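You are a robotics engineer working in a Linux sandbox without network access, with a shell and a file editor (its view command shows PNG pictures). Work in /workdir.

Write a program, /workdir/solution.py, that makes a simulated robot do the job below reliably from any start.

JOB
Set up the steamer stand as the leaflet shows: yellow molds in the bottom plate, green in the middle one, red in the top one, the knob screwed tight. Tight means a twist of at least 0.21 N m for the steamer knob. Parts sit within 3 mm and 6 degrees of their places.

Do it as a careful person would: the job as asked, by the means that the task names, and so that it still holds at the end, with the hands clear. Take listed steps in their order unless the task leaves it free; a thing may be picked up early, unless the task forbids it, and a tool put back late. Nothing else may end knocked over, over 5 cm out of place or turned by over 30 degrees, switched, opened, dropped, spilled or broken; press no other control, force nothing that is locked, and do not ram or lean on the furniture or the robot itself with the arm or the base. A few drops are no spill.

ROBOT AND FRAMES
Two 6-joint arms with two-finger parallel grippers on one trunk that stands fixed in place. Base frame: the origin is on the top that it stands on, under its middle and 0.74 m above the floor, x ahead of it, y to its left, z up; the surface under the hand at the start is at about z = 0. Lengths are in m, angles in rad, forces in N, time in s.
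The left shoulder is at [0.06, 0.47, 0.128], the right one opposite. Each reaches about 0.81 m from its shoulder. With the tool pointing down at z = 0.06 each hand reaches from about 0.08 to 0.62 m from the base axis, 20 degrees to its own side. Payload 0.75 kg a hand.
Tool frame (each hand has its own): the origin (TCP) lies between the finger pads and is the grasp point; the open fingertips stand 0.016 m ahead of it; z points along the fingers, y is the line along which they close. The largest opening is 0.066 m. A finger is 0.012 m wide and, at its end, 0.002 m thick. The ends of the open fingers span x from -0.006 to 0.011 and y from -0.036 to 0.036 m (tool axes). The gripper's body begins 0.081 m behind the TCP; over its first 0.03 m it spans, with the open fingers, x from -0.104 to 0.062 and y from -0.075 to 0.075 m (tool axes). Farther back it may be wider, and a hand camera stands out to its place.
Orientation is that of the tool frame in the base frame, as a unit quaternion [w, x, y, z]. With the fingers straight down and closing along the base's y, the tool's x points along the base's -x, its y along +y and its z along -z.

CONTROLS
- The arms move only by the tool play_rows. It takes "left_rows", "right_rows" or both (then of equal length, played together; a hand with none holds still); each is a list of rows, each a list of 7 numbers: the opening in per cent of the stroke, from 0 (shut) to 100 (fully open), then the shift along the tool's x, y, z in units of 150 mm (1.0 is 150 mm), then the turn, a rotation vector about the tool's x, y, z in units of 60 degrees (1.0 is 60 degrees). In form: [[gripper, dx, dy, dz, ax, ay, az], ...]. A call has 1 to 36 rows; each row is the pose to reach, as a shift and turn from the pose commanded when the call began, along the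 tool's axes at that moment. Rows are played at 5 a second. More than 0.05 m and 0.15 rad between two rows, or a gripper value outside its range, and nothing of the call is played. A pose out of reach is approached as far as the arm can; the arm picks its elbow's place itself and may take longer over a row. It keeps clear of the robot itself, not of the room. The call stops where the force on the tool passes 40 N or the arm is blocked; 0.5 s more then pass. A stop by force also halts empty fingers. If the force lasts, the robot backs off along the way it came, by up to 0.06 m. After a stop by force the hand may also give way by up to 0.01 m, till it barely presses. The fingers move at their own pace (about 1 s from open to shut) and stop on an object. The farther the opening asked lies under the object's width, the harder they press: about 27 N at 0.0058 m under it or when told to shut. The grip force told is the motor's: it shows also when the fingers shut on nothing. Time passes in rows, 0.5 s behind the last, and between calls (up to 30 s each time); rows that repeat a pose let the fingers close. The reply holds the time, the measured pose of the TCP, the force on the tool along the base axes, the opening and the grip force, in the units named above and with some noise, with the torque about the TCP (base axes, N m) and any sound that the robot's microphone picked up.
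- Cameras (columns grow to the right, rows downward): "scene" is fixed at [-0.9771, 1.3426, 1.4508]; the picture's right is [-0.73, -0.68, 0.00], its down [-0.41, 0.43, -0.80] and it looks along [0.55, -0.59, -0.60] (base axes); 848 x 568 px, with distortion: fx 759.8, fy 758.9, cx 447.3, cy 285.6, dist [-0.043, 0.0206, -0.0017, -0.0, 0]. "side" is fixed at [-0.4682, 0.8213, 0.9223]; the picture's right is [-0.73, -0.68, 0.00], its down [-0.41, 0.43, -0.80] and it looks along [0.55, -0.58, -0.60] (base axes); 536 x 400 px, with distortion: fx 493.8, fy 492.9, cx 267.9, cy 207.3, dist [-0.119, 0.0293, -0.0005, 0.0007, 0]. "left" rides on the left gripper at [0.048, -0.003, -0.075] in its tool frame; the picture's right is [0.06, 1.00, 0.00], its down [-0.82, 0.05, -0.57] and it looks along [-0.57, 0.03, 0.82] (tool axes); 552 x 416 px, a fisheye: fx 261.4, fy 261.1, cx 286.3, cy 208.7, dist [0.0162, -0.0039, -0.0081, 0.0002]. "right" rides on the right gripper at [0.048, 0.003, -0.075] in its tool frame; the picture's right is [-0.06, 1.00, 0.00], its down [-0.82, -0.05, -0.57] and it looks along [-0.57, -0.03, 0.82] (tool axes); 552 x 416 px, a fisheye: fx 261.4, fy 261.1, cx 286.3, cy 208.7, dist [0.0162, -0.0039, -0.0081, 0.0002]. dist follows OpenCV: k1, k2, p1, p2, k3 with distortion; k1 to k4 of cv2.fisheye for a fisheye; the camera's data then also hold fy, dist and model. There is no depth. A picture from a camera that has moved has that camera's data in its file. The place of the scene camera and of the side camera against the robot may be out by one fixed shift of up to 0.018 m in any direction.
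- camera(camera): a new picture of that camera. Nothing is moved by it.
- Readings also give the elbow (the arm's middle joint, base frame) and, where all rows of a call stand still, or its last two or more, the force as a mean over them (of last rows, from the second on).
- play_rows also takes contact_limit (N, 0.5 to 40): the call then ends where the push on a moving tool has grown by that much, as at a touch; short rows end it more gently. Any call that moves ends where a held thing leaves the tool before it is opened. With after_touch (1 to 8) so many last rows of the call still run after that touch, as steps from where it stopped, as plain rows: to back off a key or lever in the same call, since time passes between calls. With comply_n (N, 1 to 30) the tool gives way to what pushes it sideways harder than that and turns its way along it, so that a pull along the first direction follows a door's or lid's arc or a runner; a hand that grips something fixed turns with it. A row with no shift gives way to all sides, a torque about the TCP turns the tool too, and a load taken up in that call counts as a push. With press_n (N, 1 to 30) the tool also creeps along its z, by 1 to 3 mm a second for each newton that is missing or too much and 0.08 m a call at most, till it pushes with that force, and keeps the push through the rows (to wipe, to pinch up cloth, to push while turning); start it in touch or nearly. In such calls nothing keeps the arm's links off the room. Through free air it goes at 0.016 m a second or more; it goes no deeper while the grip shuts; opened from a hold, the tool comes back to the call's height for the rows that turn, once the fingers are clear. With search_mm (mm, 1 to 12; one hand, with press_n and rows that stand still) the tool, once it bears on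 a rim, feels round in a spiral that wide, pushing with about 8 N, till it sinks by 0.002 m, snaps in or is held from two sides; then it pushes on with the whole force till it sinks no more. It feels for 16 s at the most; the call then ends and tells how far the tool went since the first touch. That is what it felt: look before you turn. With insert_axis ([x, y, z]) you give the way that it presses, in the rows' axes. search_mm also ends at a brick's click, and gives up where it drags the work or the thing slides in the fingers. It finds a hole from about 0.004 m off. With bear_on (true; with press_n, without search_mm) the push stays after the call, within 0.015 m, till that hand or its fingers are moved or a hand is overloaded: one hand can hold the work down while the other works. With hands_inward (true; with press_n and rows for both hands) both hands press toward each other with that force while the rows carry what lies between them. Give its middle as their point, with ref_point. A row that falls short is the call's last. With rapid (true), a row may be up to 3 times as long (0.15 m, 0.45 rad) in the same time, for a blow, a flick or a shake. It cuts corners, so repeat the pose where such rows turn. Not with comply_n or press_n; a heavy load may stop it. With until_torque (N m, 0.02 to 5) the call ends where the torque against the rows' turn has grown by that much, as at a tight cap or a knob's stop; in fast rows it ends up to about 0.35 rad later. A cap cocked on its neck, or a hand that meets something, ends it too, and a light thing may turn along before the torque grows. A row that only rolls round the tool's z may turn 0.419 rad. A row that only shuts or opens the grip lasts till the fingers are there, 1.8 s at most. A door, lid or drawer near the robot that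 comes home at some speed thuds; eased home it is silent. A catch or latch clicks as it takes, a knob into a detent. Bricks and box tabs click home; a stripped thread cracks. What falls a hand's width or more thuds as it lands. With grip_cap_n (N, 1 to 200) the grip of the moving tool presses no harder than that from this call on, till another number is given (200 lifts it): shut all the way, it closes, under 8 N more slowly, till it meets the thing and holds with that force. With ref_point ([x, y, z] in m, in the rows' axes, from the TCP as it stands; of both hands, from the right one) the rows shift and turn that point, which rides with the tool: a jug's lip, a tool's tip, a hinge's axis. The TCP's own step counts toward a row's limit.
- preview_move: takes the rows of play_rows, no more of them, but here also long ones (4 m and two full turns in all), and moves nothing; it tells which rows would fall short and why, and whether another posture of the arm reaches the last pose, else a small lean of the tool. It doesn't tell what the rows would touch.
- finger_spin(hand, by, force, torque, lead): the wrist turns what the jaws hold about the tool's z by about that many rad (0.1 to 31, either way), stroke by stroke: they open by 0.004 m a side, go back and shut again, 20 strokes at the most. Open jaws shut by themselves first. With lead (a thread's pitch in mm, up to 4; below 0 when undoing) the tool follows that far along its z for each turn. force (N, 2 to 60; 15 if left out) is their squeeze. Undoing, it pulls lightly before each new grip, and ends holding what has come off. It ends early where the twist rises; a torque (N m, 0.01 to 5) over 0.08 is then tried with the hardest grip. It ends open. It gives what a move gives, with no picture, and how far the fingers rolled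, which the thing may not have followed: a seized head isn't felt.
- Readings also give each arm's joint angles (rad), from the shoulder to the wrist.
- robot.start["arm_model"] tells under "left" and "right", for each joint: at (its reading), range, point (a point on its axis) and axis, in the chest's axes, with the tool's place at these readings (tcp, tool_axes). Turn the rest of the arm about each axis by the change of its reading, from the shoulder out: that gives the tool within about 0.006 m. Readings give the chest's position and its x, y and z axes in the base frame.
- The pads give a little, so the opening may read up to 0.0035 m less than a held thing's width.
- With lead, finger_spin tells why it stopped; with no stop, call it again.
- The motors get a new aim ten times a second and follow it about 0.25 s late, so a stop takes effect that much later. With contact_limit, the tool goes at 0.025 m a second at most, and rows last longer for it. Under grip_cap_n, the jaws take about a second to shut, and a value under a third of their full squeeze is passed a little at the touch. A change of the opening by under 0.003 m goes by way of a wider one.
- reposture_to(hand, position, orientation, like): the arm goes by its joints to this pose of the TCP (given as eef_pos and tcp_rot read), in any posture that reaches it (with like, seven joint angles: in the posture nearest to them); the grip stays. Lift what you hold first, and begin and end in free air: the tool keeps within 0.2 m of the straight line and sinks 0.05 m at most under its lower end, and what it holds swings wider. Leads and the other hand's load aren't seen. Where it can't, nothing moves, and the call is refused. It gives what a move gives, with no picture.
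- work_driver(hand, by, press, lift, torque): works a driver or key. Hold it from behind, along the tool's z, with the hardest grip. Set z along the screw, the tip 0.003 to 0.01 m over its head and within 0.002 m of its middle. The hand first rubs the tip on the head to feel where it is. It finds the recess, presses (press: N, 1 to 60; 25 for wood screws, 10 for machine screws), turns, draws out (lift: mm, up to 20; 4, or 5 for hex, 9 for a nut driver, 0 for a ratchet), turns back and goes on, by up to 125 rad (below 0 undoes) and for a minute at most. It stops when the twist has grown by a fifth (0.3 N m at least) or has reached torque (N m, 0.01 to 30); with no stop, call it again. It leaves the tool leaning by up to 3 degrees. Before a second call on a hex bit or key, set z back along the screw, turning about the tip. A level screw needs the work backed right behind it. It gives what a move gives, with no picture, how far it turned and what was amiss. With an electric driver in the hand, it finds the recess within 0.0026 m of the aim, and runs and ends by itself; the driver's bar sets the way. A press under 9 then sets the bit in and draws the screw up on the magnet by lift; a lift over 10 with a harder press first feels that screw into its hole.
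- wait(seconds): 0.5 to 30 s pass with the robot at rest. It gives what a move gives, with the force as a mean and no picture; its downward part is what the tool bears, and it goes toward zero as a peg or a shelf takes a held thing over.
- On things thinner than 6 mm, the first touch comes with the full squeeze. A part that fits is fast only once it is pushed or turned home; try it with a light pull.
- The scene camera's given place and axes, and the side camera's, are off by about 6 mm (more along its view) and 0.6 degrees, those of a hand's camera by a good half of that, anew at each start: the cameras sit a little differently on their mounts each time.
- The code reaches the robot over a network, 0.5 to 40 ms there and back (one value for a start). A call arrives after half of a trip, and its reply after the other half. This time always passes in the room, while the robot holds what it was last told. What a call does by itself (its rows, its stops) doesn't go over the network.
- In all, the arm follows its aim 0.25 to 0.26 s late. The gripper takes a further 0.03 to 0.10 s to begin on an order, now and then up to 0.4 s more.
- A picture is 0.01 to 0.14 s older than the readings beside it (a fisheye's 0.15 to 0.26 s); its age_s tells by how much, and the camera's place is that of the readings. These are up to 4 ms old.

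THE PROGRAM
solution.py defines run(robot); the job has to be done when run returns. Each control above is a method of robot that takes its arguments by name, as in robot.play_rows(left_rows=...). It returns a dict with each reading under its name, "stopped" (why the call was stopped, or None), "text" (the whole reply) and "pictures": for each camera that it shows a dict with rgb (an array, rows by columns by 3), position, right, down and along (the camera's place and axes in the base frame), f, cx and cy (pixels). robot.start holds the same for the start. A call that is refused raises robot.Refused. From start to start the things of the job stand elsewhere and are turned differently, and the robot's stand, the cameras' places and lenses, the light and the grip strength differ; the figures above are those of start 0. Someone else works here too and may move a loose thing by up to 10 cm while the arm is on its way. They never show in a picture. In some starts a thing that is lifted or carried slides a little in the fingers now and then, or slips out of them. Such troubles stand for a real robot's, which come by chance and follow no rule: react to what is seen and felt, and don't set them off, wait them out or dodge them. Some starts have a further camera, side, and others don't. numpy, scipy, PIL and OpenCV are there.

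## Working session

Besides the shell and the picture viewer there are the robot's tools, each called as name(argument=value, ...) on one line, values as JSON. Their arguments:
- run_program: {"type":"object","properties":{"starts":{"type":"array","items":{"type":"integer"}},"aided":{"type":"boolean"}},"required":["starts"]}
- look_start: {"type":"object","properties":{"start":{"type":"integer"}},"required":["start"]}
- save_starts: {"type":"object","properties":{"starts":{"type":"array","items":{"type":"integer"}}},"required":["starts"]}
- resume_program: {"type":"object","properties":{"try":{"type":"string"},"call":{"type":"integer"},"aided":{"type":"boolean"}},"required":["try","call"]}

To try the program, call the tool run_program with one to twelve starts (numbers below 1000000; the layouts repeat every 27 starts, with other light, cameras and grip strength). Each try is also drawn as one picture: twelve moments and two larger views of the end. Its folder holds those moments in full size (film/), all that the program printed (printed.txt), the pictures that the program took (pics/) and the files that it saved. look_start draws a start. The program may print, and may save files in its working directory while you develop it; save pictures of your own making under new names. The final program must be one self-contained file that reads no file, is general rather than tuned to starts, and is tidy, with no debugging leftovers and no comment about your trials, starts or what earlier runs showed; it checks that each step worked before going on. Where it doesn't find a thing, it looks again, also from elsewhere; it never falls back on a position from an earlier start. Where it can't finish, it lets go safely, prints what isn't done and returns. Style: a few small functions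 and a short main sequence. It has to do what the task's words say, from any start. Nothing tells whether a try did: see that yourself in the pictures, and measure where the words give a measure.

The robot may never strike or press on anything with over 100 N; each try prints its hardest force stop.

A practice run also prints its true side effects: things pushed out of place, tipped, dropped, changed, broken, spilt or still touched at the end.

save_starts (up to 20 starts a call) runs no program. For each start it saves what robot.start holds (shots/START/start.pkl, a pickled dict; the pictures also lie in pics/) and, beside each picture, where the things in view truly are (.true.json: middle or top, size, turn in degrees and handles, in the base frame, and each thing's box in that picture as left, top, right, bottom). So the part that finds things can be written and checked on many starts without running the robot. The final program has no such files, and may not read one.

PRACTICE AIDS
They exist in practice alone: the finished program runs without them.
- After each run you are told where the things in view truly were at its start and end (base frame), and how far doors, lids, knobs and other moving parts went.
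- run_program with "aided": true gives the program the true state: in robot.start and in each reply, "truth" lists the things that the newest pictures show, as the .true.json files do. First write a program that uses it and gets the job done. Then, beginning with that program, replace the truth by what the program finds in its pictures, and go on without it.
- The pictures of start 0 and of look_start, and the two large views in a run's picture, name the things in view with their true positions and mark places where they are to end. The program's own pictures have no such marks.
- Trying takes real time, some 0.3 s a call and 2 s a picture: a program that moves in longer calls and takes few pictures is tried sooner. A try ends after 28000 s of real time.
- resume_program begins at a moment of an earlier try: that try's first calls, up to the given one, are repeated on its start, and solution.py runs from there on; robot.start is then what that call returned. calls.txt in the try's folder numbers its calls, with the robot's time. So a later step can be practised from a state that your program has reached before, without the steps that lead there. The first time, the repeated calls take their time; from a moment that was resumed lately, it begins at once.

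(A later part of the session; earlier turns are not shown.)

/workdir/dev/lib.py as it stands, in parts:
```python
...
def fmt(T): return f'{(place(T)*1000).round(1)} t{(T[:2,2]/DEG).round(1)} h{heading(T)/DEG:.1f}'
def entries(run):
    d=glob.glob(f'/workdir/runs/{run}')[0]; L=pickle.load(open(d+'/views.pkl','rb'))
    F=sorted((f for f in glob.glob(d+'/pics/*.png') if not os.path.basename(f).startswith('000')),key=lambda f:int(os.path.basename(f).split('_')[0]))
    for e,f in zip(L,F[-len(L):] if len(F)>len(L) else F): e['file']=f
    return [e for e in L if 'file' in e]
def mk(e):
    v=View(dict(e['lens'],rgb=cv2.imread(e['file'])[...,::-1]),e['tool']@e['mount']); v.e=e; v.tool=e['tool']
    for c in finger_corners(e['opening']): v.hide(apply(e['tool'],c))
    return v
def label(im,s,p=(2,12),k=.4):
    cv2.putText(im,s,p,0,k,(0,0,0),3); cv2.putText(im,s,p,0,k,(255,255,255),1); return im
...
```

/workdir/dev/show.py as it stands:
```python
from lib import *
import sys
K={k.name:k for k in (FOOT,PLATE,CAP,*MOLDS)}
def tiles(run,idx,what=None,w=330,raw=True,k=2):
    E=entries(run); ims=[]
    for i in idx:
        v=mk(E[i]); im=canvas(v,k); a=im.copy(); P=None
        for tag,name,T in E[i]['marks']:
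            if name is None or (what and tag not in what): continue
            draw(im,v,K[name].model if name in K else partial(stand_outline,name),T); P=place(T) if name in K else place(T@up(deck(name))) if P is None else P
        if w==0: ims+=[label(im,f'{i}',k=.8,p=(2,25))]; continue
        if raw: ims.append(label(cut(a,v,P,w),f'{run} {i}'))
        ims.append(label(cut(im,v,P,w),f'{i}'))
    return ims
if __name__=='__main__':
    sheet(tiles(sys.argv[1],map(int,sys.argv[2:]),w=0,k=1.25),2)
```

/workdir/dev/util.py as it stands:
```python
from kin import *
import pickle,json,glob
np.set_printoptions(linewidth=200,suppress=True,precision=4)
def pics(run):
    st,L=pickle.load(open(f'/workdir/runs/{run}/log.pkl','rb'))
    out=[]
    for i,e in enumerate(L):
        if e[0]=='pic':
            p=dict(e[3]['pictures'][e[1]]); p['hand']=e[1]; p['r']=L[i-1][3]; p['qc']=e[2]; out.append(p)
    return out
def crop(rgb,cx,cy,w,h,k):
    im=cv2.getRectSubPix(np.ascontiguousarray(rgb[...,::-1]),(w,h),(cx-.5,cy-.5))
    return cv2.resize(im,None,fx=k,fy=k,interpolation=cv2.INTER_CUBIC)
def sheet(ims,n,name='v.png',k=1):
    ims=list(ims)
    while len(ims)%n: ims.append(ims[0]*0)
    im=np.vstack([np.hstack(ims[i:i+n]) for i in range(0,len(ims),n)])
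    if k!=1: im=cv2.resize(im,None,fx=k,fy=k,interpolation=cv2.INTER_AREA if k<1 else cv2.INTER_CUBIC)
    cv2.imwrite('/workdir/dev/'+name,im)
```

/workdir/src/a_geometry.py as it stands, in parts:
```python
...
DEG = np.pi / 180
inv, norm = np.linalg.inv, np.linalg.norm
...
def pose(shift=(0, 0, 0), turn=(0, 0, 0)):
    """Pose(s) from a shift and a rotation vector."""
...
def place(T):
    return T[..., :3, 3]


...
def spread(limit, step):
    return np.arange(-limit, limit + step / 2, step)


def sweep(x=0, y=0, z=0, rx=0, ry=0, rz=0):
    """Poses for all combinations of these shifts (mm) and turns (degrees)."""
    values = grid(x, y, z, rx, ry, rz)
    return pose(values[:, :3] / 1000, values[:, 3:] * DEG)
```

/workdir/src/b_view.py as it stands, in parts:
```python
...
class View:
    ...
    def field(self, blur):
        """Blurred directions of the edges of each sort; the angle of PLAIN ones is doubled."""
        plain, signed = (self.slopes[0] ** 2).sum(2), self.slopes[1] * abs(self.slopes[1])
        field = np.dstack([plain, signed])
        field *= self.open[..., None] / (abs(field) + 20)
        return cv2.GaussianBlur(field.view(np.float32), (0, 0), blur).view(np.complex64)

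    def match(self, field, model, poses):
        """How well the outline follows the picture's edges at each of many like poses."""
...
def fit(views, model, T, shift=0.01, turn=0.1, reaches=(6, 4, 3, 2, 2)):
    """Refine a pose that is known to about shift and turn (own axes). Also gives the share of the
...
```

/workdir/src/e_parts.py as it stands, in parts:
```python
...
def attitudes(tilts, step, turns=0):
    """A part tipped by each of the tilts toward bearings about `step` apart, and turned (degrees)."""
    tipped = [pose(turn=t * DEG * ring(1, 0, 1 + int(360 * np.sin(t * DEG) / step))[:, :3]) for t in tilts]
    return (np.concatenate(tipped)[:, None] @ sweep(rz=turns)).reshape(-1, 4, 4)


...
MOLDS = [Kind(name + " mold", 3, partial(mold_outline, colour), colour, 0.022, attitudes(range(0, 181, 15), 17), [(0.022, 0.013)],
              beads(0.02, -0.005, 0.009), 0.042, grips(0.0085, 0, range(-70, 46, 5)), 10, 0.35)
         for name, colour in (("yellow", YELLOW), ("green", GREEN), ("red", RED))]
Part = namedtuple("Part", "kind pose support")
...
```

View /workdir/dev/v.png

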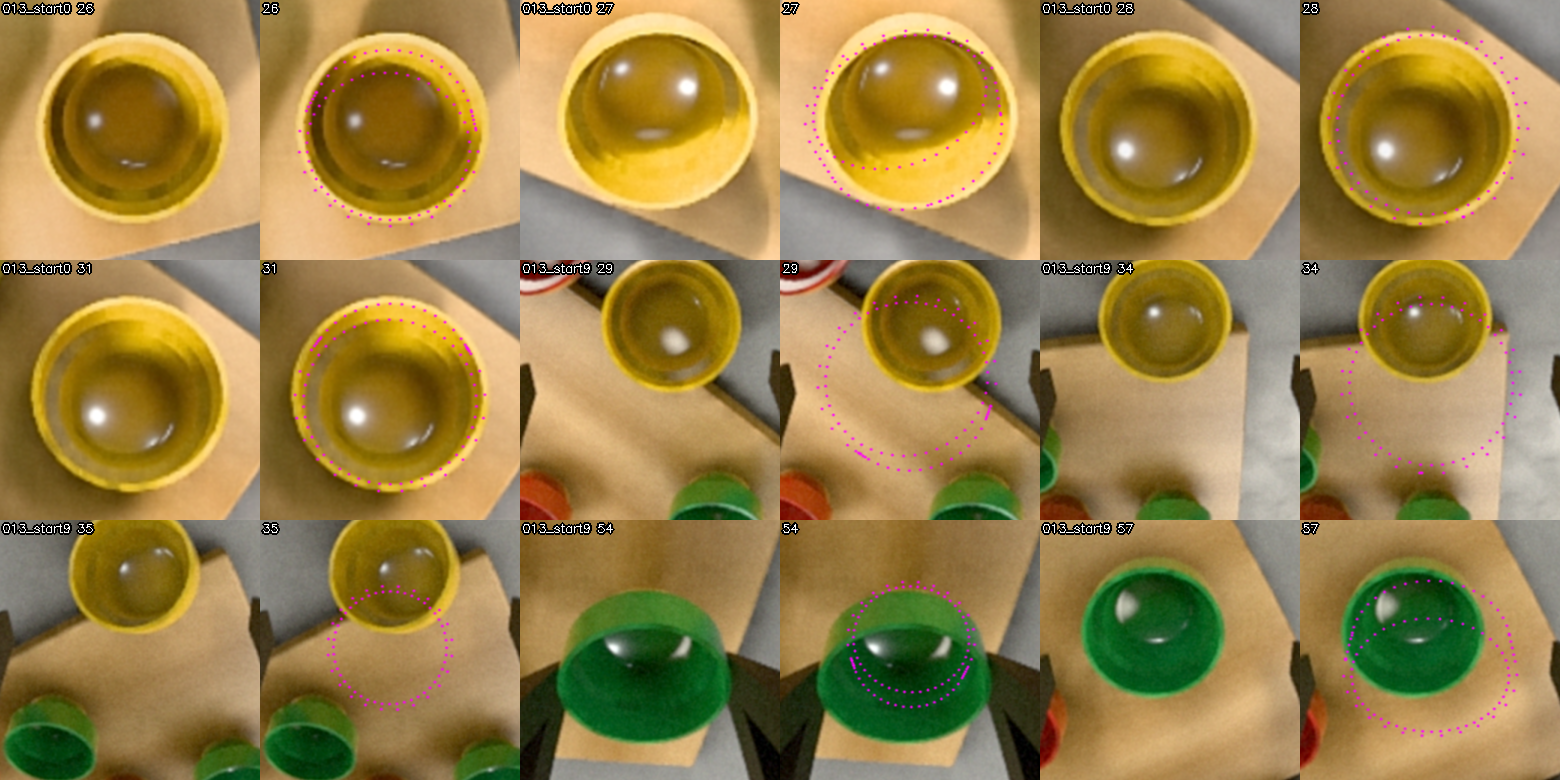

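```bash
cd /workdir && ls runs/013_start0/pics/*.png | wc -l; ls runs/013_start9/pics/*.png | wc -l; ls runs/013_start9/pics/ | grep png | sed -n '1,8p;70,90p' | tr '\n' ' '; sed -i 's/zip(L,F\[-len(L):\] if len(F)>len(L) else F)/zip(L,F)/' dev/lib.py; cd dev && python3 -c "
from show import *
sheet(tiles('013_start0',(26,27,28,31),['again'],260)+tiles('013_start9',(29,34,35,54,57),['again','in hand','seated'],260,k=1.5),6)"
```

```text
39
81
000_left.png 000_right.png 000_scene.png 000_side.png 005_left.png 009_right.png 013_left.png 016_left.png 347_left.png 357_left.png 360_left.png 362_left.png 382_left.png 385_right.png 387_right.png 396_right.png 398_right.png 400_scene.png 401_left.png 402_right.png 
```

View /workdir/dev/v.png

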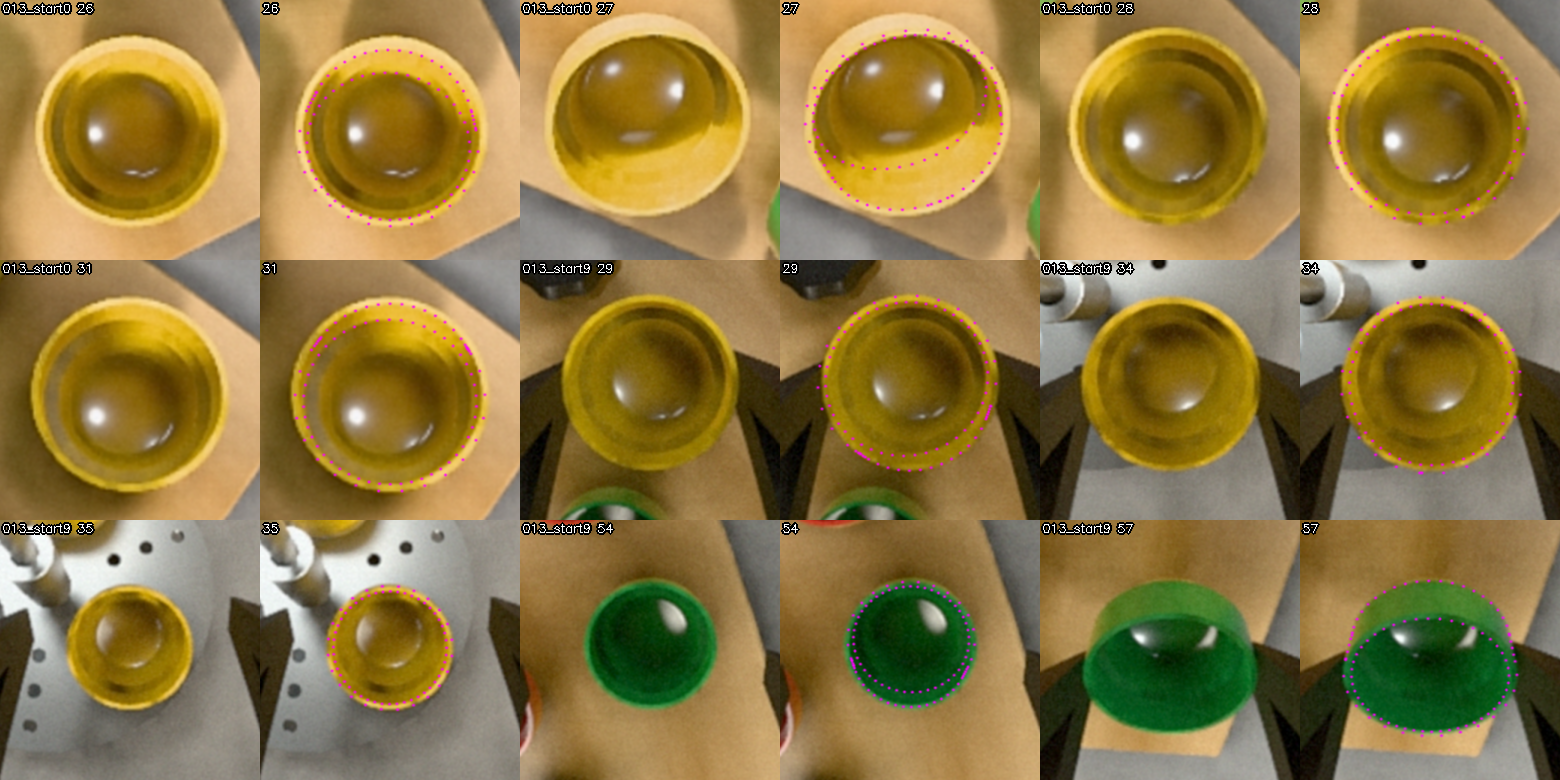

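```bash
cd /workdir && cat dev/t9.py; cat > dev/t11.py <<'EOF'
from lib import *
from itertools import combinations
def locate2(views, kind, guess):
    scale = max(1, 0.25 / norm(place(guess) - place(views[-1].camera)))
    fields = [view.field(1.5 * scale) for view in views]
    trials = guess @ sweep(spread(8, 2), spread(8, 2), spread(6, 3)) @ kind.attitudes[:, None]
    scores = np.array([sum(v.match(f, kind.model, poses) for v,f in zip(views,fields))/len(views) for poses in trials]) + 0.05 * kind.attitudes[:, 2:3, 2]
    reaches = np.rint([4 * scale, 3 * scale, 2 * scale, 3, 2, 2])
    parts = [Part(kind, *fit(views, kind.model, trials[i, scores[i].argmax()], 0.005, t, reaches))
             for i,t in [(0,.005),*[(i,.2) for i in np.argsort(-scores.max(1))[:8]]]]
    return parts[0],max(parts[1:], key=lambda part: part.support)
for run,idx,k,g in (('013_start0',(26,27,28,30,31),0,(.2488,-.0979,.019)),('013_start9',(36,37,38),0,(.193,-.147,.0135)),('013_start9',(53,54,55),1,(.2456,-.22,.02)),('013_start9',(70,71),2,(.313,-.223,.02))):
    E=entries(run); V={i:mk(E[i]) for i in idx}
    for c in combinations(idx,2):
        t0=time.time(); r=locate2([V[i] for i in c],MOLDS[k],pose(g))
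        d=[place(V[i].camera)-g for i in c]; print(c,round(np.arccos(d[0]@d[1]/norm(d[0])/norm(d[1]))/DEG),*[fmt(p.pose)[:-5]+f' {p.support:.2f} |' for p in r],round(time.time()-t0,1))
EOF
cd dev; python3 t11.py
```

```text
from lib import *
from multiprocessing import Pool
cv2.setNumThreads(0)
def one(a):
    r,i,e=a; v=mk(e); out=[]
    for t in e['truth']:
        if 'batter' not in t['name']: continue
        T=pose(t['centre']); d=norm(t['centre']-place(v.camera))
        if d>.42 or v.sample(v.open,v.project(apply(T,ring(.03,0,12)[:,:3]))[None]).mean()<1: continue
        if not t['tilt'] and (hash((i,t['centre'][0]))%4): continue
        T[2,3]=.022
        P=sum([spot(v,k,T@sweep(spread(27,3),spread(27,3))) for k in MOLDS],[]); P=[p for p in P if gap(p.pose,T)<.032]
        if not P: out.append((d,t['tilt'],999,0,cut(canvas(v,1.5,1),v,t['centre'],150))); continue
        p=min(P,key=lambda p:gap(p.pose,T)); er=abs(tilt(p.pose)/DEG-t['tilt']); k=min(3,d*12)
        out.append((d,t['tilt'],er,p.support,label(cut(draw(canvas(v,k,1),v,p.kind.model,p.pose),v,place(p.pose),150),f"{r} {t['tilt']} {tilt(p.pose)/DEG:.0f} s{p.support:.2f} d{d:.2f}")))
    return out
O=sum(Pool(2).map(one,[(r,i,e) for r in (5,9,10,14,35,51) for i,e in enumerate(entries(f'010_start{r}')) if i>4]),[])
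A=np.array([o[:4] for o in O])
for lo,hi in((0,.16),(.16,.25),(.25,.5)):
    for tl in(0,1):
        B=A[(A[:,0]>lo)&(A[:,0]<hi)&((A[:,1]>0)==tl)]; print(lo,tl,len(B),'bad',(B[:,2]>15).sum(),'missed',(B[:,2]>900).sum(),'sup',np.percentile(B[B[:,2]<15,3],[0,10,50]).round(2))
sheet([o[4] for o in sorted(O,key=lambda o:o[0]) if o[2]>15][:40],10)
(26, 27) 24 [245.  -98.5  21.6] t[-0.  0.]  0.48 | [245.8 -98.5  15.5] t[-4.4 -5.1]  0.53 | 1.6
(26, 28) 9 [245.2 -99.4  15.8] t[-0.  0.]  0.68 | [244.7 -99.3  15.8] t[ 2.7 -0.9]  0.67 | 1.7
(26, 30) 23 [245.5 -98.2  20.9] t[-0. -0.] 0.50 | [ 242.  -101.1   23.7] t[21.2 22.1] 0.46 | 1.9
(26, 31) 11 [245.8 -98.9  22.3] t[ 0. -0.] 0.53 | [244.2 -97.4  24. ] t[ 7.  -7.5] 0.59 | 2.3
(27, 28) 16 [245.8 -98.2  25.4] t[0.1 0.1]  0.53 | [ 243.6 -101.6   26.3] t[ 9.  13.8]  0.51 | 1.6
(27, 30) 5 [246.1 -98.   25.8] t[0.1 0.1] 0.78 | [ 239.8 -102.8   22.9] t[41.2 32.4]  0.43 | 1.6
(27, 31) 15 [245.8 -98.4  25.2] t[0.1 0. ] 0.58 | [245.6 -98.4  25.1] t[1.5 0.2]  0.61 | 1.5
(28, 30) 14 [245.4 -99.   18.7] t[ 0. -0.] 0.43 | [241.2 -99.7  22. ] t[25.1  4.4] 0.41 | 1.5
(28, 31) 5 [245.9 -99.2  17. ] t[ 0. -0.] 0.62 | [245.6 -98.6  26.7] t[-0.7 -4.4]  0.76 | 1.6
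(30, 31) 12 [245.7 -98.5  21.7] t[ 0. -0.] 0.44 | [ 242.4 -101.    26. ] t[22.8 17.2] 0.49 | 1.5
(36, 37) 3 [ 188.  -150.4   17.8] t[-0.1  0.1]  0.44 | [ 189.9 -151.2   17.8] t[-17.6   6.1]  0.83 | 2.1
(36, 38) 8 [ 188.4 -149.9   17.7] t[-0.1  0.1]  0.54 | [ 192.3 -149.9   18.6] t[-32.1   0.1]  0.71 | 2.2
(37, 38) 10 [ 188.5 -149.7   18.5] t[-0.1  0. ]  0.57 | [ 192.5 -150.    19.2] t[-32.9   1. ] 0.81 | 2.2
(53, 54) 4 [ 241.9 -226.1   24.6] t[-0.  -0.1] 0.59 | [ 242.  -225.8   24.3] t[-0.3 -1.6] 0.61 | 2.2
(53, 55) 12 [ 241.8 -225.9   23.6] t[-0.  -0.2]  0.63 | [ 241.9 -225.6   23.4] t[-0.  -1.4]  0.65 | 1.6
(54, 55) 15 [ 241.7 -226.1   24.1] t[ 0.  -0.1]  0.64 | [ 241.6 -226.    24. ] t[ 0.3 -1. ] 0.66 | 1.6
(70, 71) 14 [ 311.2 -227.4   24.1] t[-0.  0.] 0.42 | [ 315.  -227.9   19.7] t[-11.7   3.3] 0.54 | 1.8
```

```bash
cd /workdir/dev && python3 -c "
from lib import *
ims=[]
for s in range(40):
    im=cv2.imread(glob.glob(f'../shots/{s}/pics/*right.png')[0])[:250,60:500]; ims.append(label(cv2.resize(im,(200,114),interpolation=cv2.INTER_AREA),str(s),k=.5))
sheet(ims,8)"
```

```text
(no output)
```

View /workdir/dev/v.png

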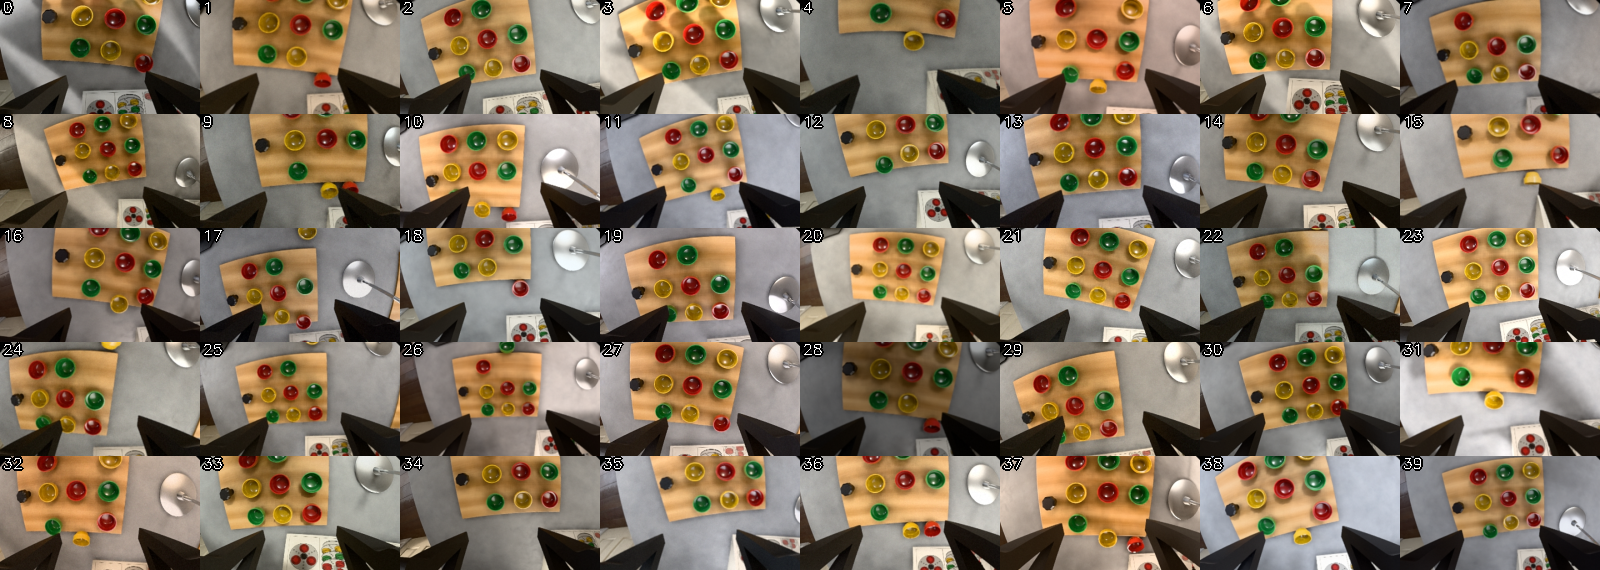

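```bash
cd /workdir && ls runs | tail -3 && cat runs/013_start9/printed.txt | head && grep -n "stopped\|slip\|left the" -ri runs/*/printed.txt | cut -c1-220 | head -10
```

```text
012_start9
013_start0
013_start9
runs/003_start0/printed.txt:21:chest axes: [[1.0, 0.0, 0.0], [0.0, 1.0, 0.0], [0.0, 0.0, 1.0]] [] dict_keys(['stopped', 'text', 't', 'left_eef_pos', 'left_tcp_rot', 'left_force', 'left_moment', 'left_opening', 'left_grip
runs/003_start0/printed.txt:41:dict_keys(['stopped', 'text', 'taken', 'truth', 'pictures'])
runs/003_start0/printed.txt:61:dict_keys(['stopped', 'text', 'taken', 'truth', 'pictures'])
runs/003_start0/printed.txt:81:dict_keys(['stopped', 'text', 'taken', 'truth', 'pictures'])
runs/003_start0/printed.txt:101:dict_keys(['stopped', 'text', 'taken', 'truth', 'pictures'])
runs/003_start0/printed.txt:122:dict_keys(['stopped', 'text', 'taken', 'truth', 'pictures'])
runs/006_start7/printed.txt:28:   ['t: 46.7', 'fingers rolled: 0.0', 'strokes: 0', 'stopped: the jaws are shut, and hold nothing'] the jaws are shut, and hold nothing [0.2014, -0.0735, 0.2002] [0.0, -0.9, 0.5] [0.06, 0.0
runs/006_start7/printed.txt:31:   ['t: 48.7', 'fingers rolled: 0.0', 'strokes: 0', 'stopped: the jaws are shut, and hold nothing'] the jaws are shut, and hold nothing [0.2013, -0.0736, 0.1999] [0.3, -0.3, 0.9] [0.06, 0.0
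runs/006_start7/printed.txt:34:   ['t: 50.8', 'fingers rolled: 0.0', 'strokes: 0', 'stopped: the jaws are shut, and hold nothing'] the jaws are shut, and hold nothing [0.2013, -0.0737, 0.1997] [-0.3, 0.1, 1.3] [0.05, -0.
runs/006_start7/printed.txt:37:   ['t: 52.8', 'fingers rolled: 0.0', 'strokes: 0', 'stopped: the jaws are shut, and hold nothing'] the jaws are shut, and hold nothing [0.2012, -0.0736, 0.1995] [-0.2, 0.3, 0.8] [0.07, 0.0
```

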